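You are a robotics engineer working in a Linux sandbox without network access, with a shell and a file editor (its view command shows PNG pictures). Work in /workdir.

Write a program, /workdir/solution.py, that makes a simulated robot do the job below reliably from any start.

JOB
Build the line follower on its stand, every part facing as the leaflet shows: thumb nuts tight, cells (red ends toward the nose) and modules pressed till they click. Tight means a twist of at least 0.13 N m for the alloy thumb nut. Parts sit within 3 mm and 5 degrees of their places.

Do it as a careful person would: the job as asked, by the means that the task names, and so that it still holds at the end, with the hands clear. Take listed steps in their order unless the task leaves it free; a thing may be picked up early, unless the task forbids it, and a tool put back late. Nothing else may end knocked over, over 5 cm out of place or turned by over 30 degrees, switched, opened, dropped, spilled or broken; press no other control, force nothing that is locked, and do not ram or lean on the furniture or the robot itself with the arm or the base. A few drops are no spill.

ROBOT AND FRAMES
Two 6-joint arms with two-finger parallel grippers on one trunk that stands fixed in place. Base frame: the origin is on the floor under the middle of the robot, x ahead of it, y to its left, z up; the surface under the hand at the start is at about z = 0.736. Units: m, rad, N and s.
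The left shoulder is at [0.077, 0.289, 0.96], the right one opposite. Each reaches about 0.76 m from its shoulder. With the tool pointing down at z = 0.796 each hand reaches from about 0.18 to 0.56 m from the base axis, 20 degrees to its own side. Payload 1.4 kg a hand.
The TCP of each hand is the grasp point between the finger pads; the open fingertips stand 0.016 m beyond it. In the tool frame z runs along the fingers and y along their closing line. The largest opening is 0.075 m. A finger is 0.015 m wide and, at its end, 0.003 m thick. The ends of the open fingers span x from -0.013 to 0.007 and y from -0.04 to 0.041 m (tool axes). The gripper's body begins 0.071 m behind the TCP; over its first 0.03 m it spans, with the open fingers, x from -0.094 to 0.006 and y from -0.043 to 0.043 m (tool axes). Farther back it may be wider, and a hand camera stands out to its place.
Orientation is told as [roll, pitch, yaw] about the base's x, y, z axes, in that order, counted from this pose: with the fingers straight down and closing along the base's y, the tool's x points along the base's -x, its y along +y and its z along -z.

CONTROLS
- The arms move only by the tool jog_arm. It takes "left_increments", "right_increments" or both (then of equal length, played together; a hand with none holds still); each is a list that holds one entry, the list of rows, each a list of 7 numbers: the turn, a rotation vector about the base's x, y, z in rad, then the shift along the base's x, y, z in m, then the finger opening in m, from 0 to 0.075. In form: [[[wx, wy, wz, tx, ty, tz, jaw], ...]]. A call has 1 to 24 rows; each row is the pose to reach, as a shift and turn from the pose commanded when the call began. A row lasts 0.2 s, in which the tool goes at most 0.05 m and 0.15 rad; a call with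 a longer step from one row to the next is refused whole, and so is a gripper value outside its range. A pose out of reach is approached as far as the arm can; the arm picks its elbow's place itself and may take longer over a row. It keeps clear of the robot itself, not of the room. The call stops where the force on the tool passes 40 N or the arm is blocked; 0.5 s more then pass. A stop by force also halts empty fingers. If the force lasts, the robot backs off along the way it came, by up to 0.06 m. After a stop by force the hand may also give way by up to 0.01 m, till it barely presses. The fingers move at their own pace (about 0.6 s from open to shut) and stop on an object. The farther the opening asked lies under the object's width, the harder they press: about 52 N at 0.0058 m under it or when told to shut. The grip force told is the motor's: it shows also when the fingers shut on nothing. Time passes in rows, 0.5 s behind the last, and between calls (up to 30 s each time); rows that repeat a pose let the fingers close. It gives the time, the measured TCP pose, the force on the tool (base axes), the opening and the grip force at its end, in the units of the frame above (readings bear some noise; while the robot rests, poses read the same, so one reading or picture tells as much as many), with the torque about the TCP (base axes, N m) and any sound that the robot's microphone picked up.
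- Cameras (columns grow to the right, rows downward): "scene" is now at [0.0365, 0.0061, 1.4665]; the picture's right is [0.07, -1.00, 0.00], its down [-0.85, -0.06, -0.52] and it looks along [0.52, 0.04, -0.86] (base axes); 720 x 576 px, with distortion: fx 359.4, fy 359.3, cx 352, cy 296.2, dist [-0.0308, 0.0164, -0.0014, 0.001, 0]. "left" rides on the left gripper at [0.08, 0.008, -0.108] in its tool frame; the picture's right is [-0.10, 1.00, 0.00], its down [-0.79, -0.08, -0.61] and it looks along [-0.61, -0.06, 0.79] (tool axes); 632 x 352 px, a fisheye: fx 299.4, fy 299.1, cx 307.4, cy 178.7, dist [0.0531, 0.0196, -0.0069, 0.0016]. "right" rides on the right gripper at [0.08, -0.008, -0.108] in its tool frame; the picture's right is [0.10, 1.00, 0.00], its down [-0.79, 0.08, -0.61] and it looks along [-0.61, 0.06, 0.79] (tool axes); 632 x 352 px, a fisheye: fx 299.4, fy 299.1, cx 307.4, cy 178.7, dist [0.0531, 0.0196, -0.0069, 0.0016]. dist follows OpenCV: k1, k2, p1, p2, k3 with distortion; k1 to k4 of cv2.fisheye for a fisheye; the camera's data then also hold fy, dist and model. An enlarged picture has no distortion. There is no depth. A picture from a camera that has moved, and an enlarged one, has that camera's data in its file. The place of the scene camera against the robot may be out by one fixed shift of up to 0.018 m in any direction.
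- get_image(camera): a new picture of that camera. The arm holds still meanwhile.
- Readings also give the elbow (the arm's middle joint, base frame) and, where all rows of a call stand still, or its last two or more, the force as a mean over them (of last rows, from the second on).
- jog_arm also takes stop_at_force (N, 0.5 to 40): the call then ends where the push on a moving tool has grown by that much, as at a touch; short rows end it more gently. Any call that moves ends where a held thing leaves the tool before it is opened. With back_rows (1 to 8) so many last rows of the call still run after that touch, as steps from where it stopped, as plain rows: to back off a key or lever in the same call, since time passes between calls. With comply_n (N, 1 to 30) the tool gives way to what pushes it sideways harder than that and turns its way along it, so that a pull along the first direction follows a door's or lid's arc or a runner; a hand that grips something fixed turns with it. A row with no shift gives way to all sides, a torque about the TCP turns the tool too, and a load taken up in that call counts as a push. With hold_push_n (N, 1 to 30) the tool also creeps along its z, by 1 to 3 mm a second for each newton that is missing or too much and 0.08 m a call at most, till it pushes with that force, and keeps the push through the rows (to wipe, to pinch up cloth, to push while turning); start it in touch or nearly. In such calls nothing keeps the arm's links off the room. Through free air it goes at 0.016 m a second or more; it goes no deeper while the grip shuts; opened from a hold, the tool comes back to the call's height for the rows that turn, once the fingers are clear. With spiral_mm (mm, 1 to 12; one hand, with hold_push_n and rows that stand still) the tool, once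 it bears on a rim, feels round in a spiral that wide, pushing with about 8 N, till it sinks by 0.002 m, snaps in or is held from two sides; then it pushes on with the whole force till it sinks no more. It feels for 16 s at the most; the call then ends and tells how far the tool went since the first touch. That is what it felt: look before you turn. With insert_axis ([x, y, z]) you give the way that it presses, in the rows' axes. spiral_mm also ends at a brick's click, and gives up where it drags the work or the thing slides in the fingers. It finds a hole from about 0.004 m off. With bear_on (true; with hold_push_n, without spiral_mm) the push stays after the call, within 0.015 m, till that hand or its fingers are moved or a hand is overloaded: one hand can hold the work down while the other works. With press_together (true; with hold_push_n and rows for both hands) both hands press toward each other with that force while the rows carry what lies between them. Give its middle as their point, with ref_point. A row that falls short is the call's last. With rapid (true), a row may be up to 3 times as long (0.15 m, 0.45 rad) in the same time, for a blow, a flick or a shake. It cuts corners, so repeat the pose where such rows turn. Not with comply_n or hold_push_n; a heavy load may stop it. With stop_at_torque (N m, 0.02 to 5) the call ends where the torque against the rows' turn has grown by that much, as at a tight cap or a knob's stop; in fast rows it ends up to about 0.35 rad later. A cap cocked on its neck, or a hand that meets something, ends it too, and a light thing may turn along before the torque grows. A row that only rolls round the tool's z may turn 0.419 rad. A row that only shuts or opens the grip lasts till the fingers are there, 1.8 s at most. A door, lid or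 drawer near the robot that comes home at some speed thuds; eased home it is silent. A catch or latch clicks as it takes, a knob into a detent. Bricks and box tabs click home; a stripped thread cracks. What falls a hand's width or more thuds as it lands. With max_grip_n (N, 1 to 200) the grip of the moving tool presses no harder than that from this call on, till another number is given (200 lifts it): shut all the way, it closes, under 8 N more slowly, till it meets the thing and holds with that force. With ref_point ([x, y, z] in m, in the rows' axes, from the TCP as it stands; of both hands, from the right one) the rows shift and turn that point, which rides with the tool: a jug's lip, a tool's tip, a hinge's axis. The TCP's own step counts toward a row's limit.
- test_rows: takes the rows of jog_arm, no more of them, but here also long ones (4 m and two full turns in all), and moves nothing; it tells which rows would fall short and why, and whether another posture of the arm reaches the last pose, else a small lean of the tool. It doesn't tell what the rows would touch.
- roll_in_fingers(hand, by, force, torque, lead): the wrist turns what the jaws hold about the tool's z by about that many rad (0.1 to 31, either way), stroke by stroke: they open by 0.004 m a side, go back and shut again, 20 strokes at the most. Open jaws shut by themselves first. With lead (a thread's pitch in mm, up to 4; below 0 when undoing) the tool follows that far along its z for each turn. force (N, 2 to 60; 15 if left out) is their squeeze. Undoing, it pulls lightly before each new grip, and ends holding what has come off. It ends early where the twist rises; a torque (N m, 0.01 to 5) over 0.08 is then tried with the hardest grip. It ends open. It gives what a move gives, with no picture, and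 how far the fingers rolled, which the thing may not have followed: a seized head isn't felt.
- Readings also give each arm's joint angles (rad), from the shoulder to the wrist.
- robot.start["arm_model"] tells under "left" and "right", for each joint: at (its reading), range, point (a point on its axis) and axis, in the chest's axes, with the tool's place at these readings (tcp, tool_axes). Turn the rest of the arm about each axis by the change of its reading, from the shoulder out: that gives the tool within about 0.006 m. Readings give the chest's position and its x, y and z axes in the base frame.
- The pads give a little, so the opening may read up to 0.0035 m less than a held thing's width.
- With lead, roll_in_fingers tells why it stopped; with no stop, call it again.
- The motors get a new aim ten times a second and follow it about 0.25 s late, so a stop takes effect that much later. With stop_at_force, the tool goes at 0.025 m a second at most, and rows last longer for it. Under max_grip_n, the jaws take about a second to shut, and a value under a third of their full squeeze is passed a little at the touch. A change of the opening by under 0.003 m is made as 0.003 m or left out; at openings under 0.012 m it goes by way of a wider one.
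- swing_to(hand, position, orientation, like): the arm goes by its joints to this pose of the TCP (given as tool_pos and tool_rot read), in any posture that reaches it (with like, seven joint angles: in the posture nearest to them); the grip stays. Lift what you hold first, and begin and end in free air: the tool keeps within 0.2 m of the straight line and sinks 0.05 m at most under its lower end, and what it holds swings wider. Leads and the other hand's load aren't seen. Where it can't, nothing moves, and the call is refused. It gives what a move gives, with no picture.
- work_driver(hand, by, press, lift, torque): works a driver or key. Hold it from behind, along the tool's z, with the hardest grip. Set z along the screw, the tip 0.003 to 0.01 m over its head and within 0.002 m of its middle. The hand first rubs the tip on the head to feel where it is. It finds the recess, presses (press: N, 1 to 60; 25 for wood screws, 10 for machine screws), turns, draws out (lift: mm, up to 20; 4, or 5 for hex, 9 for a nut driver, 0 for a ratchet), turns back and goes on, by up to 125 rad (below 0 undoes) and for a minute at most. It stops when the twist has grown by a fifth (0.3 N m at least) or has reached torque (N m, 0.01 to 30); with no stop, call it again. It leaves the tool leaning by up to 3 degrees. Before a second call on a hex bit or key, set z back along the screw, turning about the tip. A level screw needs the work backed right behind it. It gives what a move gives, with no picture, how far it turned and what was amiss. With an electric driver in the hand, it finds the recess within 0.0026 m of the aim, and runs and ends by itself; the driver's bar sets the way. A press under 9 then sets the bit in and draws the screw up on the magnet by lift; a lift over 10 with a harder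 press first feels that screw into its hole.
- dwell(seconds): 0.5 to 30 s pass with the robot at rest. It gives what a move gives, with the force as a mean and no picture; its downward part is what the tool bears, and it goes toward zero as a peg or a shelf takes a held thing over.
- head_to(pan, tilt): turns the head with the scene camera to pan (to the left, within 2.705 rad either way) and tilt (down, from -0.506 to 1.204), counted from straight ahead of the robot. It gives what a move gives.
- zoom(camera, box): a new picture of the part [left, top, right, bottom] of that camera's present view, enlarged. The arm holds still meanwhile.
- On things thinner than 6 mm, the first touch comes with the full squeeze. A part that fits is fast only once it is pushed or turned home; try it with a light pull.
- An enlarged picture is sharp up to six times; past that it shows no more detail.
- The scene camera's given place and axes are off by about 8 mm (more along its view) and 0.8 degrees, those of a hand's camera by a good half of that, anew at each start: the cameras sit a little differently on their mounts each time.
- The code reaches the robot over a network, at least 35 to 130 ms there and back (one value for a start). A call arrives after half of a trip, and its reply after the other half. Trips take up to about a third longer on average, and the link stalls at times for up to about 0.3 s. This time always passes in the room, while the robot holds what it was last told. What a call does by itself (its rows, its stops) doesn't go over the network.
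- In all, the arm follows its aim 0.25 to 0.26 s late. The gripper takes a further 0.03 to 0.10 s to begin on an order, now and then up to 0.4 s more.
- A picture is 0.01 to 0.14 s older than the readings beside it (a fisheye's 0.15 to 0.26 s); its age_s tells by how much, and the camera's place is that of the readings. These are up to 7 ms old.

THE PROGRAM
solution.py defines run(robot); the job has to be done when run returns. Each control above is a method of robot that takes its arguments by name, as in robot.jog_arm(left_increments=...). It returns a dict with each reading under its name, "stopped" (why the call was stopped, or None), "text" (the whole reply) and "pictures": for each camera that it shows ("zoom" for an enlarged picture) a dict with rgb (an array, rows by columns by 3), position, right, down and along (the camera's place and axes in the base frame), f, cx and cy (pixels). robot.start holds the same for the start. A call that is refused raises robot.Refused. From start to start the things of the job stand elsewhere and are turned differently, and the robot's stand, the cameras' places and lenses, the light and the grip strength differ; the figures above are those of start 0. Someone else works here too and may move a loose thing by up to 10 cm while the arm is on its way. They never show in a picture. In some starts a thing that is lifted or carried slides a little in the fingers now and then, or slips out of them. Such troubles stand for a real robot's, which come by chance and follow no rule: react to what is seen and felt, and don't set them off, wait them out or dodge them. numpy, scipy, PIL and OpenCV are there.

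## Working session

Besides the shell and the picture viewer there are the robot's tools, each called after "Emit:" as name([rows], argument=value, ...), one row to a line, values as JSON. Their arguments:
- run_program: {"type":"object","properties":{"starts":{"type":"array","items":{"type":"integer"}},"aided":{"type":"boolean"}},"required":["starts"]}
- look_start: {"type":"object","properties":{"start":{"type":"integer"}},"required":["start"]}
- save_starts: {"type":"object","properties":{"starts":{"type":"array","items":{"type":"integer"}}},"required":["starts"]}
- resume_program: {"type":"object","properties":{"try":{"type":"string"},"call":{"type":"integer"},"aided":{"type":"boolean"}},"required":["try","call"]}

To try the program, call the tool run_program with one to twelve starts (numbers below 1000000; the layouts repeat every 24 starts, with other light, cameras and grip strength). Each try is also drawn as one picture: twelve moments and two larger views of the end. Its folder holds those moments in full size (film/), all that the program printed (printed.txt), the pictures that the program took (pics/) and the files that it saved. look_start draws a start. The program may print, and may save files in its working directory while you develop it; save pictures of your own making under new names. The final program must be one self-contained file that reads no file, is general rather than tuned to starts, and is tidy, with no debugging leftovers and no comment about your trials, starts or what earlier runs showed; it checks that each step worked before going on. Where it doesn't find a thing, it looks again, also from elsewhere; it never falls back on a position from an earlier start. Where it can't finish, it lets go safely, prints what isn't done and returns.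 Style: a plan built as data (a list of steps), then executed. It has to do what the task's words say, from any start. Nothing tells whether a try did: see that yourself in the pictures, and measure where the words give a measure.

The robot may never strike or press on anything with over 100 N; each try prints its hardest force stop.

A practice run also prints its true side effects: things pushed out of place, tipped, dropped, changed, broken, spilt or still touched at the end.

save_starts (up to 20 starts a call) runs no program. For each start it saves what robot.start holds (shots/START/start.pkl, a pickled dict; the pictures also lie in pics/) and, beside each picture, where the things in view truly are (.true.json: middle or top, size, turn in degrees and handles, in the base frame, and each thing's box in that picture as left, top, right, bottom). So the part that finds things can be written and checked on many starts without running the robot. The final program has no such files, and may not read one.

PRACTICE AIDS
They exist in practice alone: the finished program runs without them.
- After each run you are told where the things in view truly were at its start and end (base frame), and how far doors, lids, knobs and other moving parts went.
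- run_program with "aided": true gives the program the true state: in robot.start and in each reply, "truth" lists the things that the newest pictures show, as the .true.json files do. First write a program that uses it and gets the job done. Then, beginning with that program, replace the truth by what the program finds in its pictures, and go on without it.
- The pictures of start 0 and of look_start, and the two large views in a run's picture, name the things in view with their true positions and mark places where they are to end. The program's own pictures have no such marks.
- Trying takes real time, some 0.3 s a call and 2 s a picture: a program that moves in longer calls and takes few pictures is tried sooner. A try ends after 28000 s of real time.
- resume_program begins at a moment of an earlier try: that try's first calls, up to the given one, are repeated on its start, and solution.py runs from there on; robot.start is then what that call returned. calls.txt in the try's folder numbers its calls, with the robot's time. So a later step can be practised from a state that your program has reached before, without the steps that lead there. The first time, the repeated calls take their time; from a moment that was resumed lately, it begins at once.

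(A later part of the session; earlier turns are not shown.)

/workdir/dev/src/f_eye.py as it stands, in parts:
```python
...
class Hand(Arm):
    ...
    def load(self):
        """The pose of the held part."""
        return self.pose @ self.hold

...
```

```bash
cd /workdir/dev; cat src/f_eye.py | sed -n 1,170p; python - <<'E'
import pickle
for s,c in ((53,93),(57,79)):
    log=pickle.load(open(f'/workdir/runs/047_start{s}/log.pkl','rb'))
    print(log[c][2]['text'][:700]); print([ (x['centre'],x['yaw'],x.get('tilt')) for x in log[c+3][2].get('truth',[]) if x['name']=='drive unit'])
E
./L 047_start51 170 | grep -B34 -A16 "slipped out" | grep -v nudge
```

```text
# ----------------------------------------------------------------------------
# Finding the board, and a hand with its camera
# ----------------------------------------------------------------------------

BOARD_HEIGHT = 0.75
SETTLING = 0.4


def find_board(picture):
    """The pose of the board in the base frame, from a picture of the scene camera, and how well it fits."""
    camera = camera_pose(picture)
    ahead = frame(rot_z(-90 * DEG), (0.52, 0, BOARD_HEIGHT))
    view = View(picture, inverse(ahead) @ camera)
    bodies = [(BENCH, np.eye(4)), (CHASSIS, np.eye(4))] + [(SOLIDS[kind], pose) for kind, pose in RESTS]
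    pixels = view.project(np.mgrid[-0.5:0.5:45j, -0.2:0.38:26j, 0:0:1j].reshape(3, -1).T)
    depth, colour, owner, _ = trace(view, bodies, pixels)
    points = apply(view.pose, view.rays(pixels) * depth[:, None])[owner >= 0]
    emphasis = np.array([0.35, 1, 1], np.float32)
    expected = tones(colour[owner >= 0] ** 2, 110) * emphasis
    expected -= expected.mean(0)
    image = tones(view.smooth(view.f / 200), view.level) * emphasis
    guesses = []
    for yaw in np.arange(-30, 31, 2.5) * DEG:
        places = np.mgrid[-0.3:0.3:41j, -0.15:0.15:21j, 0:0:1j].reshape(3, -1).T
        at = view.project(points @ rot_z(yaw).T + places[:, None]).astype(np.float32)
        shown = view.inside(at)[..., None]
        seen = cv2.remap(image, at, None, cv2.INTER_NEAREST)
        seen = (seen - np.sum(seen * shown, axis=1, keepdims=True) / (shown.sum(1, keepdims=True) + 1)) * shown
        score = np.sum(seen * expected, axis=(1, 2)) / np.sqrt(np.sum(seen ** 2, axis=(1, 2)) + 1e-6)
        guesses.append((score.max(), frame(rot_z(yaw), places[score.argmax()])))
    prior = stiffness(np.array([1, 1, 5]) * DEG, 0.02)
    fits = []
    for _, guess in sorted(guesses, key=lambda item: -item[0])[:3]:
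        fit = fit_edges([view], shifted(bodies, guess), [], guess[:3, 3], prior,
                        (0.03 * view.f, 0.015 * view.f, 5, 3))
        fits.append((fit.match, ahead @ fit.motion @ guess))
    match, board = max(fits, key=lambda item: item[0])
    return frame(rot_z(np.arctan2(board[1, 0], board[0, 0])), (*board[:2, 3], BOARD_HEIGHT)), match


def fit_fingers(view, opening, prior):
    """Correct the pose of a view, given in the tool's frame, by the fingers that it shows."""
    fingers, scale, fits = gripper(opening), view.f / 500, []
    for nearer in (0, 7, -7, 14, -14):
        start = shift(*(-nearer * MM * view.pose[:3, 2]))
        for _, turn in search_shift(view, [(fingers, start)], [], 50 * scale, count=2):
            fits.append(fit_edges([view], [(fingers, np.eye(4))], [], view.pose[:3, 3], prior,
                                  (24 * scale, 16 * scale, 8 * scale, 4, 3), turn @ start, spacing=4))
        if max(fit.match for fit in fits) > 0.75:
            break
    return max(fits, key=lambda fit: fit.match)


class Hand(Arm):
    """An arm with its camera, with what it holds and with the poses in which it came to grief."""

    mishaps = ()

    def __init__(self, robot, hand, board):
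        super().__init__(robot, hand, board)
        lens = robot.start["pictures"][hand]
        self.focal = np.array([[lens["f"], 0, lens["cx"]], [0, lens["fy"], lens["cy"]], [0, 0, 1]])
        self.distortion = np.array(lens["dist"], float)
        self.frame_size = np.array(lens["rgb"].shape[1::-1])
        self.told_mount = inverse(read_pose(robot.start, hand)) @ camera_pose(lens)
        self.mount = self.told_mount
        self.held, self.width, self.match = None, 0.0, 1.0
        self.hold = self.first_hold = np.eye(4)

    @property
    def load(self):
        """The pose of the held part."""
        return self.pose @ self.hold

    @property
    def empty(self):
        return self.gap < self.width - 0.0055

    def give_up(self):
        """The part that was held, with its last pose."""
        part, self.held, self.weight = self.held, None, 0.0
        part.pose = self.load
        return part

    def send(self, aims, jaws=None, **options):
        reply = super().send(aims, jaws, **options)
        if self.held and self.empty:
            raise Trouble(f"the {self.held.kind} slipped out of the fingers")
        return reply

    @property
    def camera(self):
        return self.pose @ self.mount

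    def picture(self, direction, half):
        """An enlarged picture round a direction of the camera, with this tangent of half its angle."""
        middle = direction[:2] / max(direction[2], 0.02)
        ends = cv2.fisheye.distortPoints(np.array([[middle - (half, 0), middle, middle + (half, 0)]]),
                                         self.focal, self.distortion)[0]
        box = np.clip([[ends[0, 0], ends[1, 1] - 10], [ends[2, 0], ends[1, 1] + 10]],
                      [(0, 0), (40, 20)], self.frame_size - [(40, 20), (0, 0)])
        if not self.rested:
            time.sleep(SETTLING)
            self.rested = True
        reply = self.robot.zoom(camera=self.hand, box=box.ravel().tolist())
        keep(self, reply)  #D
        picture = reply["pictures"]["zoom"]
        self.listen(reply)
        self.take_pose(camera_pose(picture) @ inverse(self.told_mount))
        return picture

    def view(self, point, width):
        """A view of at least this width round a point."""
        direction = apply(inverse(self.camera), point)
        beyond = max(0.0, np.arctan2(abs(direction[1]), direction[2]) - 0.52)
        half = np.tan(min(beyond + np.arctan(width / 2 / norm(direction)), 0.92))
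        return View(self.picture(direction, max(half, 0.2)), self.camera)

    def bodies(self, tool=None):
        tool = self.pose if tool is None else tool
        return [(gripper(self.gap), tool)] + ([(self.held.solid, tool @ self.hold)] if self.held else [])

    def learn_mount(self):
        """Find where the camera sits on the hand from pictures of the fingers."""
        prior, self.calibration.sightings = stiffness(0.7 * DEG, 5 * MM), []
        for opening, half in ((OPEN, 0.55), (0.02, 0.4)):
            if abs(self.gap - opening) > 0.002:
                self.grip(opening)
            picture = self.picture(apply(inverse(self.mount), np.array([0, 0, -0.008])), half)
            fit = fit_fingers(View(picture, self.mount), self.gap, prior)
            if fit.match < 0.55:
                raise Trouble(f"the {self.hand} camera does not show its fingers")
            self.mount, prior = inverse(fit.motion) @ self.mount, fit.certainty / 4

    def orient(self, view, landmarks, others, trust):
        """Correct a view's pose, and the arm's calibration, by things whose places are known.

        The points of an edge err together, so however many they are, they count as a few.
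        """
        pivot, doubt = self.pose[:3, 3], self.calibration.doubt(self.q)
        spread = np.sqrt(np.diag(doubt))
        reach = view.f * (norm(spread[:3]) + norm(spread[3:]) / view.pose[2, 3])
        prior = np.linalg.inv(4 * doubt)

        def fitted(start, first):
            return fit_edges([view], landmarks, shifted(others, start) + self.bodies(), pivot, prior,
                             (first, 0.45 * first, 4, 3)[int(first < 12):], start, spacing=8)

        fits = [fitted(np.eye(4), np.clip(1.5 * reach, 10, 24))]
        if reach > 14 or fits[0].match < 0.55:
            variances, turns = np.linalg.eigh(doubt[:3, :3])
            steps = (doubt[:, :3] @ turns / np.sqrt(variances)).T[1:]
            rolls, guesses = np.linspace(-0.12, 0.12, 7) if reach > 0.05 * view.f else (-0.02, 0, 0.02), []
            for counts in itertools.product(*[range(-2, 3) if norm(step[:3]) > 0.03 else [0] for step in steps]):
                start = motion(counts @ steps, pivot)
                found = search_shift(view, shifted(landmarks, start), shifted(others, start) + self.bodies(),
                                     np.clip(3 * reach, 40, 80), rolls, count=3)
                guesses += [(score, turn @ start) for score, turn in found]
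            fits += [fitted(guess, 20) for _, guess in sorted(guesses, key=lambda guess: -guess[0])[:4]]
        fit = max(fits, key=lambda fit: fit.match)
        view.oriented = fit.match > 0.45 and fit.support > (12 if reach < 0.05 * view.f else 120)
        if view.oriented:
            view.pose = inverse(fit.motion) @ view.pose
            others = others + self.bodies(view.pose @ inverse(self.mount))
            fit = fit_edges([view], landmarks, others, pivot, prior / 4, (3,), spacing=6)
            scatter = (4 + fit.support / 15) * np.linalg.inv(fit.certainty)
            seen = twist_of(inverse(fit.motion) @ view.pose @ inverse(self.camera), pivot)
            view.pose = motion(doubt @ np.linalg.solve(doubt + scatter / trust, seen), pivot) @ self.camera
            self.calibration.learn(self.q, view.pose @ inverse(self.mount), scatter)
        return fit
time: 191.7
left_tool_pos: [0.4868, 0.3792, 0.8633]
left_tool_rot: [-0.073, 0.092, 1.628]
left_ft_force: [-0.1, -0.4, -0.9]
left_wrist_torque: [0.03, -0.02, -0.01]
left_finger_gap: 0.0
left_grasp_force: 39.6
left_joint angles: [-0.323, 0.684, 0.0, 1.395, 1.018, 1.461, 1.311]
left_elbow: [0.2371, 0.359, 1.1651]
right_tool_pos: [0.2287, -0.353, 1.0885]
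right_tool_rot: [-0.004, -0.464, -0.304]
right_ft_force: [-0.5, -0.1, 0.1]
right_wrist_torque: [-0.02, 0.01, 0.01]
right_finger_gap: 0.04
right_grasp_force: 0.1
right_joint angles: [-0.302, -0.501, 0.0, 1.765, 1.414, 1.574, 0.002]
right_elbow: [-0.0419, -0.268, 1.1921]
left joints allow a turn about the tool's z of: [3.491, -0.698]
chest positio
[([0.502, 0.386, 0.788], -85.0, 9), ([0.472, -0.049, 0.793], -87.0, 1)]
time: 184.3
left_tool_pos: [0.5086, 0.082, 0.9334]
left_tool_rot: [0.103, -0.405, -1.477]
left_ft_force: [-3.8, 1.2, -0.2]
left_wrist_torque: [-0.04, 0.02, 0.04]
left_finger_gap: 0.0
left_grasp_force: 40.1
left_joint angles: [0.426, 0.738, 0.0, 1.0, 1.101, 1.278, -0.984]
left_elbow: [0.2402, 0.218, 1.1551]
right_tool_pos: [0.2289, -0.3545, 1.087]
right_tool_rot: [-0.003, -0.469, -0.311]
right_ft_force: [0.7, 0.5, -0.2]
right_wrist_torque: [-0.01, 0.01, 0.02]
right_finger_gap: 0.0402
right_grasp_force: 0.0
right_joint angles: [-0.309, -0.506, 0.0, 1.775, 1.403, 1.576, 0.002]
right_elbow: [-0.0428, -0.2669, 1.191]
left joints allow a turn about the tool's z of: [1.047, -3.142]
chest position: 
[([0.528, 0.247, 0.79], 179.0, 68), ([0.535, 0.175, 0.791], -89.0, 27)]
[92 236s] travel left 16 to [-317.84 -15.99 68.02] miss [-0.04 -0.15 0.33 -0.74 -1.38 -1.19] None
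[93 236s] look 0.74 425 [0.11 0.05 0.04 -0.24 -0.08 -0.3]
[94 236s] study [-317.1 17.64 32.5] [('driv', 0, 2692, 2494, 0.91), ('driv', 0, 2692, 2494, 0.91)]
[94 236s] found off by [0.29 -0.42 0.12 0.17 -0.37 0.25]
[95 239s] at grip [0.7 0.07 0.18 -0.29 2.03 2.42]
[96 240s] settled [0.2 -0.02 -0.12 0.03 0.13 0.1] [-0.16 -2.67 1.28]
[97 242s] gripped 58.5 of 60.0 51.2
[99 243s] look 0.55 105 [-0.06 -0.05 -0.01 0.33 -1.21 1.01]
[99 243s] held 0.88 [0.09 0.04 0.14 -0.62 -0.02 -0.14]
[99 243s] stop 6.68 False [20. -210. 8.9] tilt 16.8 along [0.11 -0.01 -0.99] 75.0
[100 248s] travel left 15 to [-2.18 -234. 35.21] miss [-0.94 0.85 0.06 -0.54 -3.33 -8.8] None
[101 248s] look 0.81 178 [0.13 0.09 -0.11 1.62 -1.8 -0.37]
[101 248s] held 0.91 [-0.05 0.07 -0.02 -0.06 0.03 -0.01]
[102 250s] put down [-0.26 -0.06 -0.17 1.9 -3.26 3.14] [6.17 5.58 0.61]
[104 253s] start drive unit 3.0 right width 60.0 75.0 skew 0.0 along [-0.48 -0.36 -0.81] tip [-1.45 -63.47 -8.2] 43
[105 257s] travel left 18 to [-433.23 -391.87 336.48] miss [-0.35 0.1 0.17 0.38 -3.2 -0.5] None
[107 262s] travel right 16 to [10.32 -231.43 49.56] miss [-0.24 -0.21 -0.24 2.27 -0.26 -2.64] None
[108 262s] look 0.83 198 [0.05 -0.03 0.08 -0.22 0.14 0.19]
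[109 262s] study [21.82 -213.15 8.9] [('driv', 16, 3887, 2723, 0.88), ('driv', 16, 3887, 2723, 0.88), ('driv', 85, 3900, 2729, 0.51), ('driv', 85, 2337, 2677, 0.16)]
[109 262s] found off by [-0.1 0.14 -4.71 -5.62 8.12 0.72]
[109 262s] start drive unit 2.64 right width 60.0 75.0 skew 0.0 along [-0.5 -0.32 -0.8] tip [-1.45 -63.47 -8.2] 43
[110 266s] travel right 7 to [4.39 -223.14 50.52] miss [-0.17 -0.44 0.01 2.13 0.05 -2.4] None
[111 266s] look 0.83 241 [-0.01 -0.03 -0.01 -0.03 0.18 -0.03]
[112 266s] study [17.44 -206.39 9.56] [('driv', 16, 4000, 2703, 0.87), ('driv', 16, 4000, 2703, 0.87), ('driv', 85, 3997, 2701, 0.87), ('driv', 85, 2520, 2655, 0.15)]
[112 266s] found off by [-0.03 0.03 0.02 -0.31 -0.01 0.03]
[113 270s] at grip [-0.24 -0.45 -0.11 2.94 -1.14 -1.47]
[114 271s] settled [0.04 -0.09 -0.02 0.43 0.98 -0.31] [0.65 -1.52 -1.2]
[115 272s] gripped 59.0 of 60.0 50.7
[117 274s] look 0.0 0 [0. 0. 0. 0. 0. 0.]
[117 274s] held 0.88 [0.22 0.05 0.7 0.1 0.06 -0.53]
[117 274s] stop 0.47 True [114. 41.16 36.5] tilt 10.0 along [-0. 0.34 -0.94] 75.0
[118 277s] SOUND stopped in row 5 (right hand): the held thing left the tool; the commanded pose is now the measured one
[119 278s] TROUBLE the drive unit slipped out of the fingers
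[120 280s] travel right 5 to [11.18 -162.4 171.45] miss [0.3 -0.32 0.13 -1.05 -0.15 1.47] None
[121 280s] look 0.77 928 [0.01 0.07 -0.02 -0.14 -0.32 -0.02]
[122 280s] study [43.08 -151.78 92.12] [('driv', 13, -3565, 2126, 0.02), ('driv', 13, -3565, 2126, 0.02)]
[123 280s] study [-6.26 -216.22 -5.] [('driv', 85, 2686, 2030, 0.78), ('driv', 85, 2686, 2030, 0.78), ('driv', 85, 1516, 2008, 0.08), ('driv', 85, 472, 2059, 0.05)]
[123 280s] start drive unit 2.72 right width 60.0 75.0 skew 0.0 along [-0.41 -0.44 -0.8] tip [8.33 -63.47 0.] 1
[124 285s] travel right 8 to [-17.25 -225.39 50.63] miss [-0.09 -0.33 0.2 -0.11 -1.91 -2.44] None
[125 285s] look 0.85 193 [0.01 0.01 -0.08 0.04 0.98 -0.06]
[126 285s] study [2.18 -211.91 9.51] [('driv', 85, 3915, 2705, 0.88), ('driv', 85, 3915, 2705, 0.88), ('driv', 85, 2837, 2699, 0.21), ('driv', 85, 2703, 2578, 0.08)]
[126 285s] found off by [0.04 0. 0.05 -0.19 0.41 0.36]
[127 288s] at grip [0.24 0.02 0.1 -0.44 -0.21 -0.25]
[127 288s] settled [0.24 0.02 0.1 -0.44 -0.21 -0.25] [0.68 -0.39 1.2]
[128 290s] gripped 58.3 of 60.0 51.5
[130 292s] look 0.0 0 [0. 0. 0. 0. 0. 0.]
[130 292s] held 0.86 [0.39 0.04 0.5 0.55 -0.04 -0.68]
[130 292s] stop 0.46 True [114. 41.16 36.5] tilt 90.0 along [-0.01 0.34 -0.94] 75.0
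[131 296s] travel right 15 to [112.7 71.11 80.98] miss [-0.13 -0.19 0.03 -1.34 0.57 -2.98] None
```

```bash
cd /workdir/dev; ./M 047_start53 3 420 87 96 98 047_start57/78 047_start57/82 047_start57/84
```

```text
(no output)
```

View /workdir/pics/m1.png

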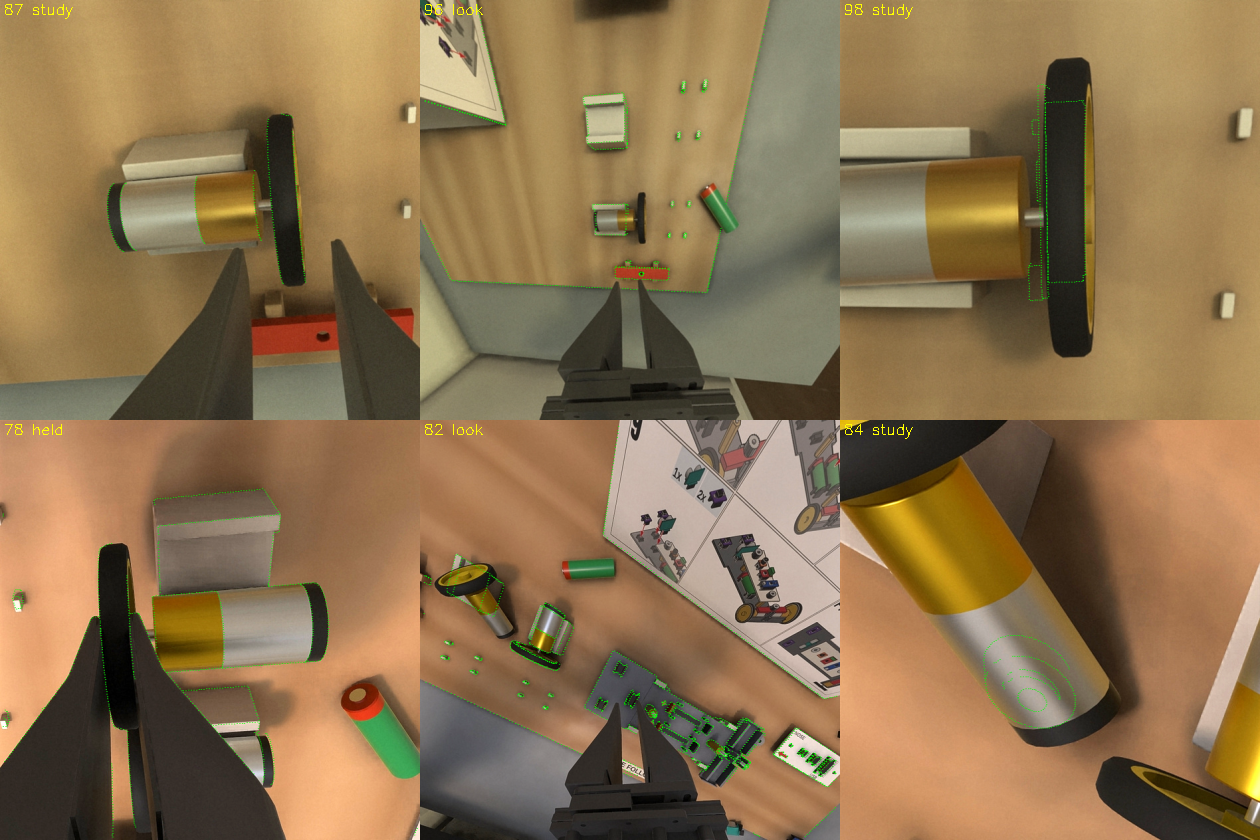

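```bash
cd /workdir/dev; ./L 047_start58 200 | grep -B4 -A3 "TROUBLE" | grep -v travel | head -50; echo; ./L 047_start61 200 | awk '/STEP 14/,0' | grep -E "start|study|TROUB|stop|found" | head -32
```

```text
[115 246s] look 0.69 37 [0. 0. 0. 0. 0. 0.]
[116 246s] study [-90. -209.93 8.9] [('driv', 16, 2978, 2605, 0.36), ('driv', 16, 2978, 2605, 0.36), ('driv', 85, 2376, 2631, 0.28), ('driv', 85, 2650, 2616, 0.18)]
[117 246s] study [-90. -209.93 8.9] [('driv', 16, 3060, 2616, 0.37), ('driv', 16, 3060, 2616, 0.37)]
[118 246s] study [-120.85 -235.65 -5.] [('driv', 85, 1130, 2516, 0.22), ('driv', 85, 1130, 2516, 0.22), ('driv', 85, 1426, 2161, 0.05), ('driv', 85, 1239, 2581, 0.06)]
[118 246s] TROUBLE the drive unit is no longer where it was
[120 254s] look 0.7 359 [0.03 -0.24 0.03 0.2 0.69 -1.23]
[121 254s] study [-90. -209.93 8.9] [('driv', 16, 3041, 1931, 0.81), ('driv', 16, 3041, 1931, 0.81)]
--
[123 258s] look 0.67 78 [0. 0. 0. 0. 0. 0.]
[124 258s] study [-86.65 -207.79 9.06] [('driv', 16, 3064, 2611, 0.38), ('driv', 16, 3064, 2611, 0.38), ('driv', 85, 2886, 2671, 0.27), ('driv', 85, 2712, 2649, 0.17)]
[125 258s] study [-86.65 -207.79 9.06] [('driv', 16, 3184, 2621, 0.39), ('driv', 16, 3184, 2621, 0.39)]
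[126 258s] study [-114.72 -229.83 -5.] [('driv', 85, 1897, 2585, 0.14), ('driv', 85, 1897, 2585, 0.14), ('driv', 85, 2299, 2427, 0.04), ('driv', 85, 1185, 2556, 0.22)]
[126 258s] TROUBLE the drive unit is no longer where it was
[129 268s] look 0.73 390 [0.02 -0.08 -0.01 0.43 0.29 -0.28]
[130 268s] study [-86.65 -207.79 9.06] [('driv', 16, 2878, 1920, 0.85), ('driv', 16, 2878, 1920, 0.85)]
--
[451 794s] look 0.81 189 [0. -0.09 -0.03 0.27 -0.26 -0.21]
[452 794s] study [-4.89 -213.17 -5.85] [('thum', 179, -136, 268, 0.41), ('thum', 0, -144, 272, 0.67), ('thum', 179, -136, 268, 0.41)]
[452 794s] found off by [128.51 125.99 0.1 1.72 -0.09 -25.01]
[452 794s] TROUBLE the thumb nut is never where it was seen
[453 796s] start thumb nut 6.33 right width 17.8 33.8 skew 0.0 along [-0.26 0.1 -0.96] tip [0.97 0.56 5.07] 1
--
[459 805s] study [142.94 16.62 21.9] [('thum', 167, -248, 241, 0.18), ('thum', 15, -266, 243, 0.12), ('thum', 167, -248, 241, 0.18)]
[460 805s] study [148.98 31.4 7.] [('thum', 90, -19, 89, 0.12), ('thum', 89, -20, 117, 0.04), ('thum', 89, -20, 192, 0.04), ('thum', 89, -21, 123, 0.23)]
[461 805s] study [214.65 -6.14 7.] []
[462 805s] study [36.52 -99.69 7.] [('thum', 90, -162, 435, 0.55), ('thum', 90, -227, 403, 0.58), ('thum', 89, -230, 439, 0.48), ('thum', 90, -249, 417, 0.41)]
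[462 805s] TROUBLE the thumb nut is no longer where it was
[465 813s] look 0.75 684 [0.05 -0.09 -0.01 0.48 -0.09 -0.32]
[466 813s] study [142.94 16.62 21.9] [('thum', 159, -423, 330, 0.17), ('thum', 19, -445, 333, 0.19), ('thum', 159, -423, 330, 0.17)]

[758 1400s] start line sensor 20.77 right width 24.0 40.0 skew 0.0 along [0.09 0.11 -0.99] tip [-5. 0. 8.3] 145
[761 1411s] study [81.12 -173.67 -4.17] [('line', 81, 411, 346, 0.74), ('line', 81, 411, 346, 0.74), ('line', 81, 411, 346, 0.74), ('line', 81, 322, 344, 0.21)]
[761 1411s] found off by [0.14 -0.08 0.21 -0.1 -0.25 -0.11]
[767 1420s] stop 19.82 False [170. -210. -4.29] tilt 81.77 along [0.07 0.11 -0.99] 40.0
[772 1428s] start line sensor 15.84 right width 24.0 40.0 skew 0.0 along [-0.26 -0.46 -0.85] tip [-1.27 0. 6.93] 145
[775 1431s] study [171.59 -211.17 -4.29] [('line', 81, 3, 252, 0.61), ('line', 81, 3, 252, 0.61), ('line', 81, 3, 252, 0.61), ('line', 81, -43, 241, 0.12)]
[776 1431s] study [171.59 -211.17 -4.29] [('line', 81, 6, 255, 0.63), ('line', 81, 6, 255, 0.63)]
[777 1431s] study [171.36 -208.65 -5.] [('line', 81, -2, 254, 0.62), ('line', 81, -2, 254, 0.62), ('line', 70, -50, 182, 0.07), ('line', 81, -53, 242, 0.11)]
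[777 1431s] TROUBLE the line sensor is no longer where it was
[781 1436s] study [171.59 -211.17 -4.29] [('line', 81, 113, 338, 0.66), ('line', 81, 113, 338, 0.66)]
[781 1436s] start line sensor 17.22 right width 24.0 40.0 skew 0.0 along [-0.19 -0.32 -0.93] tip [-3.83 0. 5.93] 145
[784 1447s] study [170.97 -212.82 -4.13] [('line', 82, -11, 242, 0.69), ('line', 81, -11, 242, 0.67), ('line', 82, -11, 242, 0.69), ('line', 70, -31, 140, 0.37)]
[785 1447s] study [170.97 -212.82 -4.13] [('line', 82, -4, 241, 0.73), ('line', 82, -4, 241, 0.73)]
[786 1447s] study [173.06 -209.69 -5.] [('line', 82, -23, 245, 0.7), ('line', 82, -23, 245, 0.7), ('line', 70, -38, 139, 0.18), ('line', 70, -79, 163, 0.1)]
[786 1447s] TROUBLE the line sensor is no longer where it was
[790 1452s] study [170.97 -212.82 -4.13] [('line', 81, 54, 312, 0.59), ('line', 81, 54, 312, 0.59)]
[791 1452s] study [171.32 -212.7 -5.] [('line', 81, 57, 313, 0.62), ('line', 81, 57, 313, 0.62), ('line', 81, -12, 298, 0.06), ('line', 81, -25, 271, 0.07)]
[794 1456s] study [170.97 -212.82 -4.13] [('line', 81, 606, 524, 0.82), ('line', 81, 606, 524, 0.82)]
[794 1456s] start line sensor 18.39 right width 24.0 40.0 skew 0.0 along [-0.27 -0.45 -0.85] tip [-1.27 0. 6.93] 145
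[797 1467s] study [170.81 -213. -4.17] [('line', 81, 0, 253, 0.61), ('line', 81, -1, 254, 0.63), ('line', 81, 0, 253, 0.61), ('line', 70, -46, 176, 0.13)]
[798 1467s] study [170.81 -213. -4.17] [('line', 81, -7, 251, 0.64), ('line', 81, -7, 251, 0.64)]
[799 1467s] study [171.37 -208.68 -5.] [('line', 81, -19, 249, 0.64), ('line', 81, -19, 249, 0.64), ('line', 81, -60, 238, 0.12), ('line', 70, -66, 183, 0.16)]
[799 1467s] TROUBLE the line sensor is no longer where it was
[803 1472s] study [170.81 -213. -4.17] [('line', 81, 83, 328, 0.66), ('line', 81, 83, 328, 0.66)]
[803 1472s] start line sensor 19.6 right width 24.0 40.0 skew 0.0 along [-0.19 -0.32 -0.93] tip [-3.83 0. 5.93] 145
[806 1483s] study [170.58 -212.67 -4.19] [('line', 82, -12, 242, 0.68), ('line', 82, -12, 242, 0.68), ('line', 82, -12, 242, 0.68), ('line', 70, -27, 137, 0.38)]
[807 1483s] study [170.58 -212.67 -4.19] [('line', 82, -7, 244, 0.72), ('line', 82, -7, 244, 0.72)]
[808 1483s] study [172.25 -209.32 -5.] [('line', 82, -32, 244, 0.71), ('line', 82, -32, 244, 0.71), ('line', 70, -33, 131, 0.28), ('line', 70, -78, 142, 0.08)]
[808 1483s] TROUBLE the line sensor is no longer where it was
```

```bash
cd /workdir/dev; ./L 047_start58 200 | awk '/STEP 7/,0' | grep -E "study|found|start" | head -14;  ./L 047_start58 200 | grep -E "^\[(10[5-9]|11[0-5]) "; ./M 047_start58 4 330 115 116 121 452 456 047_start61/775 047_start61/784 047_start61/794
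```

```text
[437 756s] start thumb nut 1.75 left width 17.8 33.8 skew 0.0 along [0.04 -0.17 -0.98] tip [-0.48 1.79 2.75] 1
[442 766s] study [-4.5 -213.07 -5.85] [('thum', 179, -179, 269, 0.41), ('thum', 0, -177, 269, 0.64), ('thum', 179, -179, 269, 0.41)]
[442 766s] found off by [-172.47 51.44 -0.09 -0.49 -0.43 -25.02]
[442 766s] start thumb nut 17.67 right width 17.8 33.8 skew 0.0 along [-0.14 -0.48 -0.87] tip [-0.55 -2.04 9.17] 43
[447 785s] study [-4.55 -211.97 -5.86] [('thum', 0, 524, 248, 0.92), ('thum', 179, 517, 238, 0.82), ('thum', 0, 524, 248, 0.92)]
[447 785s] found off by [-129.18 -125.33 -0.1 3.72 -5.37 -21.38]
[447 785s] start thumb nut 1.76 left width 17.8 33.8 skew 0.0 along [-0. -0.17 -0.98] tip [1.6 -0.93 2.75] 43
[452 794s] study [-4.89 -213.17 -5.85] [('thum', 179, -136, 268, 0.41), ('thum', 0, -144, 272, 0.67), ('thum', 179, -136, 268, 0.41)]
[452 794s] found off by [128.51 125.99 0.1 1.72 -0.09 -25.01]
[453 796s] start thumb nut 6.33 right width 17.8 33.8 skew 0.0 along [-0.26 0.1 -0.96] tip [0.97 0.56 5.07] 1
[458 805s] study [142.94 16.62 21.9] [('thum', 76, -107, 180, 0.2), ('thum', 16, -257, 243, 0.17), ('thum', 76, -107, 180, 0.2), ('thum', 93, -126, 181, 0.26)]
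[459 805s] study [142.94 16.62 21.9] [('thum', 167, -248, 241, 0.18), ('thum', 15, -266, 243, 0.12), ('thum', 167, -248, 241, 0.18)]
[460 805s] study [148.98 31.4 7.] [('thum', 90, -19, 89, 0.12), ('thum', 89, -20, 117, 0.04), ('thum', 89, -20, 192, 0.04), ('thum', 89, -21, 123, 0.23)]
[461 805s] study [214.65 -6.14 7.] []
[106 228s] look 0.43 50 [0. 0. 0. 0. 0. 0.]
[106 228s] held 0.66 [-0.6 2.24 -0.68 1.45 -0.04 0.06]
[106 228s] stop 7.83 False [-90. -210. 8.9] tilt 16.8 along [-0.24 -0.17 -0.96] 24.0
[107 232s] travel left 12 to [-119.19 -214. 53.17] miss [-0.32 -0.05 -0.14 -0.95 -1.17 -2.45] None
[108 232s] look 0.86 107 [-0.13 0.06 0.2 -0.3 -0.28 -0.65]
[108 232s] held 0.8 [0.57 -0.67 0.05 -0.13 0.15 -0.04]
[109 234s] put down [-0.13 -0.01 -0.09 0.03 0.02 1.52] [1.98 0.83 3.01]
[111 236s] start drive unit 3.83 right width 60.0 75.0 skew 0.0 along [-0.56 -0.45 -0.69] tip [0. -64.88 -7.86] 43
[112 240s] travel left 15 to [-401.6 -211.99 336.61] miss [-0.17 0.32 0.6 -2.33 -2.75 -0.05] None
[114 246s] travel right 18 to [-100.87 -230.49 45.23] miss [-0.89 -0.71 -0.07 2.34 -3.21 -5.98] None
[115 246s] look 0.69 37 [0. 0. 0. 0. 0. 0.]Traceback (most recent call last):
  File "/workdir/dev/./M", line 14, in <module>
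    shop,hand,p=stored(r,n)
                ~~~~~~^^^^^
  File "/workdir/dev/lib.py", line 33, in stored
    shop,hand,p=loads(open(f'{folder(run)}/v{call:04d}.pkl','rb'));p['rgb']=cv2.imdecode(p['rgb'],1)[:,:,::-1].copy();return shop,hand,p
                      ~~~~^^^^^^^^^^^^^^^^^^^^^^^^^^^^^^^^^^^^^^^
FileNotFoundError: [Errno 2] No such file or directory: '/workdir/runs/047_start58/v0456.pkl'
```

View /workdir/pics/m1.png

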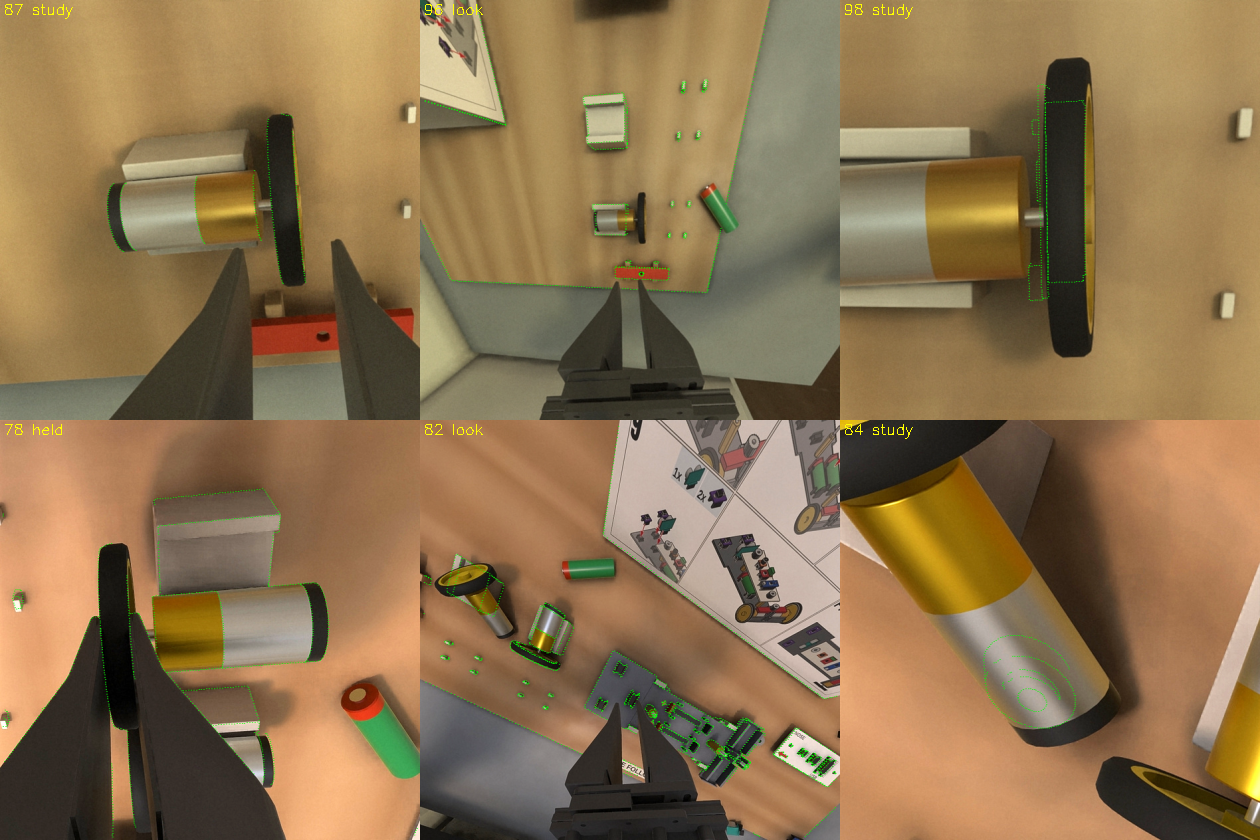

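```bash
cd /workdir/dev; ./M 047_start58 4 330 115 116 447 452 458 047_start61/775 047_start61/784 047_start61/794; ./L 047_start58 250 | grep -E "PARTS|study.*\[\('thum" | head -12
```

```text
[17 13s] study [196.77 -61.25 7.] [('thum', 0, 793, 348, 0.94), ('thum', 0, 793, 348, 0.94), ('thum', 179, 768, 342, 0.69), ('thum', 43, 697, 363, 0.51)]
[18 13s] study [158.03 -333.03 -5.] [('thum', 136, 56, 247, 0.01), ('thum', 43, 57, 245, 0.0), ('thum', 43, 51, 255, 0.01), ('thum', 43, 33, 266, 0.0)]
[23 47s] study [140.44 27.71 7.] [('thum', 15, 34, 72, 0.63), ('thum', 15, 34, 72, 0.63), ('thum', 179, 32, 71, 0.6), ('thum', 84, 31, 74, 0.61)]
[24 47s] study [206.2 -341.41 -5.] [('thum', 43, -21, 250, 0.0), ('thum', 43, -21, 250, 0.0), ('thum', 43, -31, 256, 0.0), ('thum', 43, -38, 268, 0.0)]
[32 72s] study [33.31 -103.59 7.] [('thum', 90, -135, 288, 0.44), ('thum', 90, -135, 288, 0.44), ('thum', 90, -148, 375, 0.53), ('thum', 89, -149, 289, 0.4)]
[39 90s] study [-133.04 2.71 7.] [('thum', 79, -41, 298, 0.26), ('thum', 79, -41, 298, 0.26), ('thum', 78, -43, 296, 0.26), ('thum', 84, -68, 303, 0.26)]
[40 90s] study [-343.47 5.57 7.] [('thum', 83, -131, 238, 0.27), ('thum', 83, -131, 238, 0.27), ('thum', 77, -138, 192, 0.4), ('thum', 89, -141, 202, 0.2)]
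[44 106s] study [-4.54 -212.5 -5.] [('thum', 0, 614, 291, 0.86), ('thum', 0, 613, 292, 0.86), ('thum', 179, 605, 289, 0.6), ('thum', 43, 526, 319, 0.46)]
[45 106s] study [14.9 -31.91 7.] [('thum', 90, -160, 256, 0.19), ('thum', 90, -160, 256, 0.19), ('thum', 86, -163, 339, 0.18), ('thum', 86, -165, 349, 0.17)]
[46 106s] study [35.52 -103.74 7.] [('thum', 43, 13, 302, 0.37), ('thum', 43, 13, 302, 0.37), ('thum', 43, 9, 305, 0.37), ('thum', 43, 2, 306, 0.35)]
[47 106s] study [-282.75 -263.47 -5.] [('thum', 43, 47, 163, 0.0), ('thum', 43, 47, 163, 0.0), ('thum', 43, 44, 162, 0.0), ('thum', 43, 37, 145, 0.0)]
[53 121s] PARTS cell [-155. -87. 10.] driv [255. -161. -3.] cont [137. -135. 5.] line [109. 101. 7.] thum [196. -62. 6.] line [406. 62. 7.] thum [143. 17. 22.] buzz [260. 133. 9.] cell [-445. -92. 5.] thum [-4. -213. -6.] rang [450. 1. -3.] LOST
```

View /workdir/pics/m1.png

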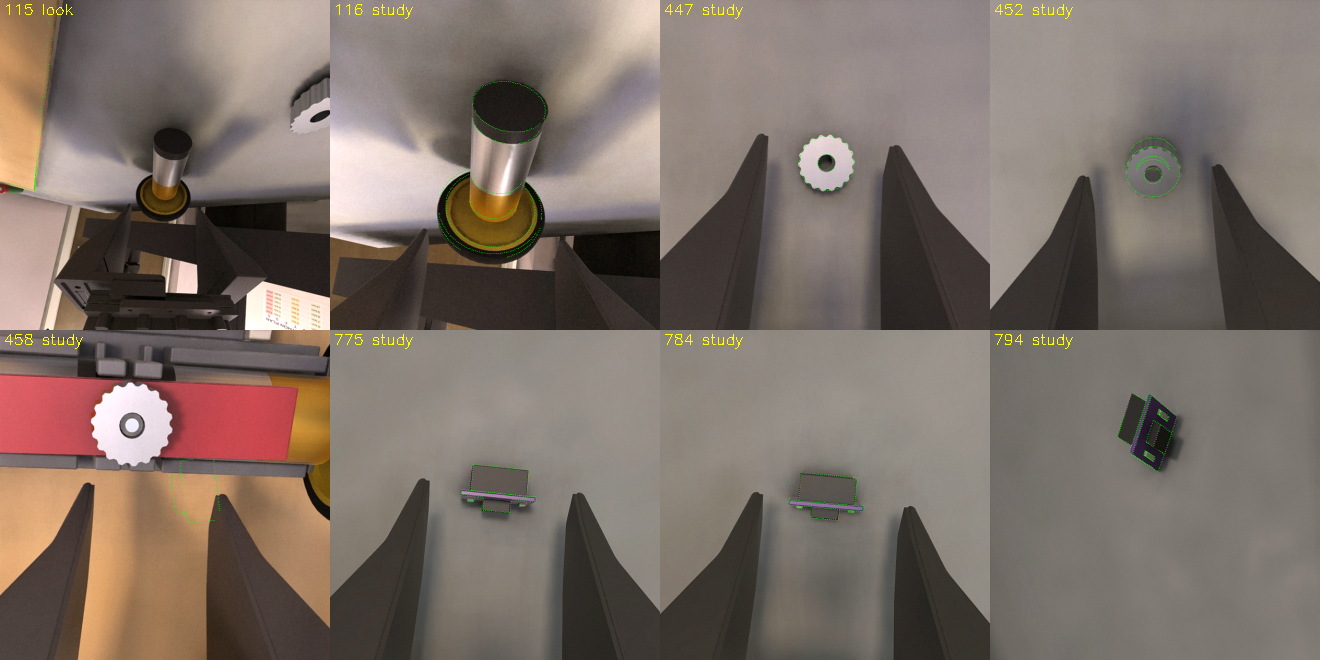

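```bash
cd /workdir/dev; ./L 047_start50 220 | awk '/STEP 8/,/STEP 9/' | grep -vE "nudge" | head -24; ./L 047_start65 220 | grep -B1 -A12 "no buzzer" | head -20; ./L 047_start65 220 | grep PARTS -A1 | head -1
```

```text
[710 1469s] === STEP 8 rear nut on the deck
[710 1469s] start thumb nut 2.84 right width 17.8 33.8 skew 0.0 along [0.28 0.28 -0.92] tip [2.29 1.32 3.14] 1
[711 1472s] travel right 8 to [14.6 100.75 47.73] miss [0.01 0.18 -0.59 0.46 1.51 -1.27] None
[712 1472s] look 0.71 460 [0. 0.05 0.07 -0.56 -0.1 0.03]
[713 1472s] study [17.33 105.72 8.33] [('thum', 0, 285, 273, 0.51), ('thum', 43, 299, 246, 0.38), ('thum', 0, 285, 273, 0.51), ('thum', 43, 323, 283, 0.4)]
[713 1472s] found off by [-27.16 33.63 -0. -3.11 10.64 -0.9]
[713 1472s] start thumb nut 3.86 right width 17.8 33.8 skew 0.0 along [-0.01 0.34 -0.94] tip [0. 0.77 4.19] 1
[714 1476s] travel right 7 to [8.28 104.81 49.12] miss [-0.05 -0.12 0.31 0.99 0.4 -0.15] None
[715 1476s] look 0.72 506 [0.03 -0.02 0.15 -0.84 0.8 0.39]
[716 1476s] study [7.14 110.65 6.04] [('thum', 43, 319, 257, 0.47), ('thum', 0, 286, 280, 0.46), ('thum', 43, 319, 257, 0.47), ('thum', 43, 344, 272, 0.41)]
[716 1476s] found off by [42.76 -6.54 -4.97 0.19 -7.15 -5.54]
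[716 1476s] start thumb nut 2.9 right width 17.8 33.8 skew 0.0 along [0.12 0.38 -0.92] tip [0. 1.79 5.49] 1
[717 1479s] travel right 3 to [1.87 103.5 53.21] miss [0.17 0.14 0.06 -2.9 -0.43 1.92] None
[718 1479s] look 0.72 551 [-0.02 0.01 0.07 -0.96 -0.18 0.09]
[719 1479s] study [9.34 110.72 8.33] [('thum', 43, 303, 250, 0.48), ('thum', 43, 303, 250, 0.48), ('thum', 43, 326, 270, 0.42), ('thum', 43, 315, 267, 0.43)]
[719 1479s] found off by [-0. 0. 1.41 1.4 -2.7 0.02]
[720 1482s] at grip [0.31 0.04 -0.07 -0.07 1.71 2.11]
[723 1486s] settled [0.23 -0.66 0.2 -0.47 0.5 -0.37] [-1.02 1.47 0.02]
[724 1487s] gripped 10.0 of 17.8 0.1
[724 1487s] TROUBLE the fingers have missed the thumb nut
[726 1491s] travel right 10 to [268.17 -66.97 173.5] miss [-0.12 -0.17 0.03 0.95 0.26 1.14] None
[727 1491s] look 0.73 501 [0.03 0.1 -0.02 -0.41 0.49 0.06]
[728 1491s] study [273.1 -228.58 -5.] [('thum', 0, 560, 386, 0.99), ('thum', 0, 560, 386, 0.98), ('thum', 179, 536, 386, 0.67), ('thum', 43, 463, 398, 0.69)]
[729 1491s] study [301.87 63.46 7.] [('thum', 76, -34, 82, 0.04), ('thum', 76, -34, 82, 0.04), ('thum', 69, -45, 65, 0.07), ('thum', 168, -46, 63, 0.11)]
[759 1496s] === STEP 9 buzzer
[759 1496s] TROUBLE no buzzer is to be found
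[760 1499s] travel right 7 to [256.49 -97.06 171.32] miss [0.04 -0.1 0.09 1.61 -1.26 2.38] None
[761 1499s] look 0.89 259 [-0.01 0.08 -0.01 -0.55 0.68 -0.29]
[762 1499s] study [232.74 -170.13 -5.] [('line', 81, 73, 291, 0.15), ('line', 81, 73, 291, 0.15), ('cont', 89, 84, 555, 0.05), ('cont', 89, 75, 551, 0.04)]
[763 1504s] travel right 8 to [299.3 -263.11 338.65] miss [0.5 0.06 -0.5 0.21 -3.17 1.48] None
[765 1508s] travel left 11 to [-226.34 -153.63 169.64] miss [0.58 0.57 -0.26 0.05 0.49 0.21] None
[766 1508s] look 0.76 374 [-0.01 0.03 -0.01 -0.02 -0.2 -0.06]
[767 1508s] study [-132.92 0.87 7.] []
[768 1508s] study [-341.39 54.47 7.] [('line', 39, -513, 270, 0.02), ('line', 39, -513, 270, 0.02), ('line', 109, -535, 271, 0.08), ('line', 139, -537, 268, 0.01)]
[769 1529s] travel left 11 to [-402.81 -349.78 341.49] miss [0.14 -0.15 0.3 0.32 -2.11 1.86] None
[771 1533s] travel right 15 to [-3.46 34.71 162.1] miss [-0.2 -0.3 0.16 -0.45 -1.65 -3.35] None
[772 1533s] look 0.76 719 [-0.01 0.07 0.02 -0.78 0.03 -0.34]
[773 1533s] study [-113.01 50.04 7.] []
[109 219s] PARTS cell [-20. -156. -3.] line [176. -75. 7.] thum [-25. 118. 6.] rang [470. 29. -4.] cont [457. -78. -5.] driv [406. -25. 9.] thum [380. -128. 6.] thum [354. -168. -6.] cell [-209. -71. 10.] LOST line senso
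```

```bash
cd /workdir/dev; ./L 047_start50 250 | grep -E "study.*\[\('thum" | awk -F'[][]' '{print}' | grep -E "study \[[0-9.-]+ (9|10|11)[0-9]\." | head -3 | cut -c1-200;  ./L 047_start50 400 | grep PARTS;  ./L 047_start65 160 | grep -E "study \[2[0-4][0-9]\.[0-9]* -1[5-8]" | head -30; ./M 047_start58 4 330 32 46 23 047_start50/713 047_start50/712 047_start65/762 047_start65/761
```

```text
[16 13s] study [22.45 109.15 7.] [('thum', 43, 126, 142, 0.72), ('thum', 43, 126, 142, 0.72), ('thum', 89, 142, 163, 0.6), ('thum', 90, 134, 155, 0.65)]
[713 1472s] study [17.33 105.72 8.33] [('thum', 0, 285, 273, 0.51), ('thum', 43, 299, 246, 0.38), ('thum', 0, 285, 273, 0.51), ('thum', 43, 323, 283, 0.4)]
[716 1476s] study [7.14 110.65 6.04] [('thum', 43, 319, 257, 0.47), ('thum', 0, 286, 280, 0.46), ('thum', 43, 319, 257, 0.47), ('thum', 43, 344, 272, 0.41)]
[117 244s] PARTS cell [-71. -112. 9.] cont [154. -170. -5.] thum [170. 124. 6.] thum [17. 106. 8.] rang [317. 155. 8.] line [370. -6. 7.] buzz [363. -73. 9.] cell [-209. -71. 11.] driv [418. 47. 9.] thum [403. -44. 6.] LOST line sensor
[14 12s] study [233.45 -170.52 -5.] []
[26 29s] study [243.81 -175.05 -5.] [('thum', 43, 164, 224, 0.52), ('thum', 43, 164, 224, 0.52), ('thum', 90, 149, 213, 0.53), ('thum', 43, 151, 217, 0.52)]
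[29 61s] study [232.04 -170.43 -5.] [('thum', 43, 298, 345, 0.46), ('thum', 43, 298, 345, 0.46), ('thum', 43, 283, 334, 0.48), ('thum', 90, 262, 323, 0.4)]
[55 113s] study [231.54 -170.43 -5.] [('line', 0, 479, 378, 0.17), ('line', 0, 479, 378, 0.17), ('line', 138, 282, 408, 0.12), ('line', 81, 222, 351, 0.11)]
[84 166s] study [230.98 -170.58 -5.] [('cont', 89, 704, 658, 0.08), ('cont', 89, 704, 658, 0.08), ('cont', 89, 671, 648, 0.07), ('cont', 145, 644, 882, 0.08)]
[105 204s] study [231. -170.3 -5.] [('line', 0, 425, 388, 0.14), ('line', 0, 425, 388, 0.14), ('line', 0, 420, 384, 0.12), ('line', 138, 259, 407, 0.09)]
[134 268s] study [231.96 -170.01 -5.] [('thum', 43, 263, 310, 0.43), ('thum', 43, 263, 310, 0.43), ('thum', 43, 273, 308, 0.36), ('thum', 43, 236, 304, 0.36)]
[143 305s] study [230.79 -169.91 -5.] [('cont', 89, 521, 611, 0.12), ('cont', 89, 521, 611, 0.12), ('cont', 89, 495, 616, 0.13), ('line', 81, 487, 455, 0.1)]
[165 344s] study [229.77 -170.54 -5.] [('cont', 89, 672, 576, 0.15), ('cont', 89, 672, 576, 0.15), ('cont', 89, 682, 586, 0.11), ('cont', 145, 623, 648, 0.12)]
[234 463s] study [231.58 -170.29 -5.] [('thum', 43, 228, 308, 0.37), ('thum', 43, 228, 308, 0.37), ('thum', 89, 224, 258, 0.35), ('thum', 43, 225, 311, 0.29)]
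[243 495s] study [230.61 -169.95 -5.] [('cont', 89, 533, 606, 0.11), ('cont', 89, 533, 606, 0.11), ('cont', 89, 503, 609, 0.13), ('line', 81, 505, 439, 0.07)]
[266 535s] study [229.31 -170.3 -5.] [('cont', 89, 680, 581, 0.15), ('cont', 89, 680, 581, 0.15), ('cont', 89, 671, 578, 0.1), ('cont', 145, 639, 653, 0.11)]
[288 585s] study [229.43 -168.76 -5.] [('cont', 89, 415, 783, 0.08), ('cont', 89, 415, 783, 0.08), ('cont', 89, 402, 775, 0.06), ('cont', 144, 316, 770, 0.09)]
[300 603s] study [231.3 -169.93 -5.] [('line', 179, 477, 411, 0.22), ('line', 179, 477, 411, 0.22), ('cont', 145, 542, 718, 0.11), ('cont', 89, 532, 572, 0.11)]
[762 1499s] study [232.74 -170.13 -5.] [('line', 81, 73, 291, 0.15), ('line', 81, 73, 291, 0.15), ('cont', 89, 84, 555, 0.05), ('cont', 89, 75, 551, 0.04)]
[792 1564s] study [218.06 -167.5 -5.] [('buzz', 103, 337, 265, 0.64), ('buzz', 103, 337, 265, 0.64), ('buzz', 103, 202, 350, 0.5), ('buzz', 103, 224, 410, 0.23)
[796 1569s] study [241.52 -171.92 -5.] [('line', 0, 778, 417, 0.8), ('line', 0, 778, 417, 0.8), ('line', 70, 532, 500, 0.23), ('line', 70, 532, 502, 0.21)]
[799 1592s] study [216.68 -169.26 -3.93] [('buzz', 103, 425, 256, 0.95), ('buzz', 103, 425, 256, 0.95), ('buzz', 103, 427, 256, 0.95), ('buzz', 103, 425, 256, 0
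[990 1907s] study [241.91 -170.83 -4.81] [('line', 0, 621, 366, 0.89), ('line', 0, 621, 366, 0.89), ('line', 0, 621, 367, 0.89), ('line', 0, 608, 370, 0.4)]
```

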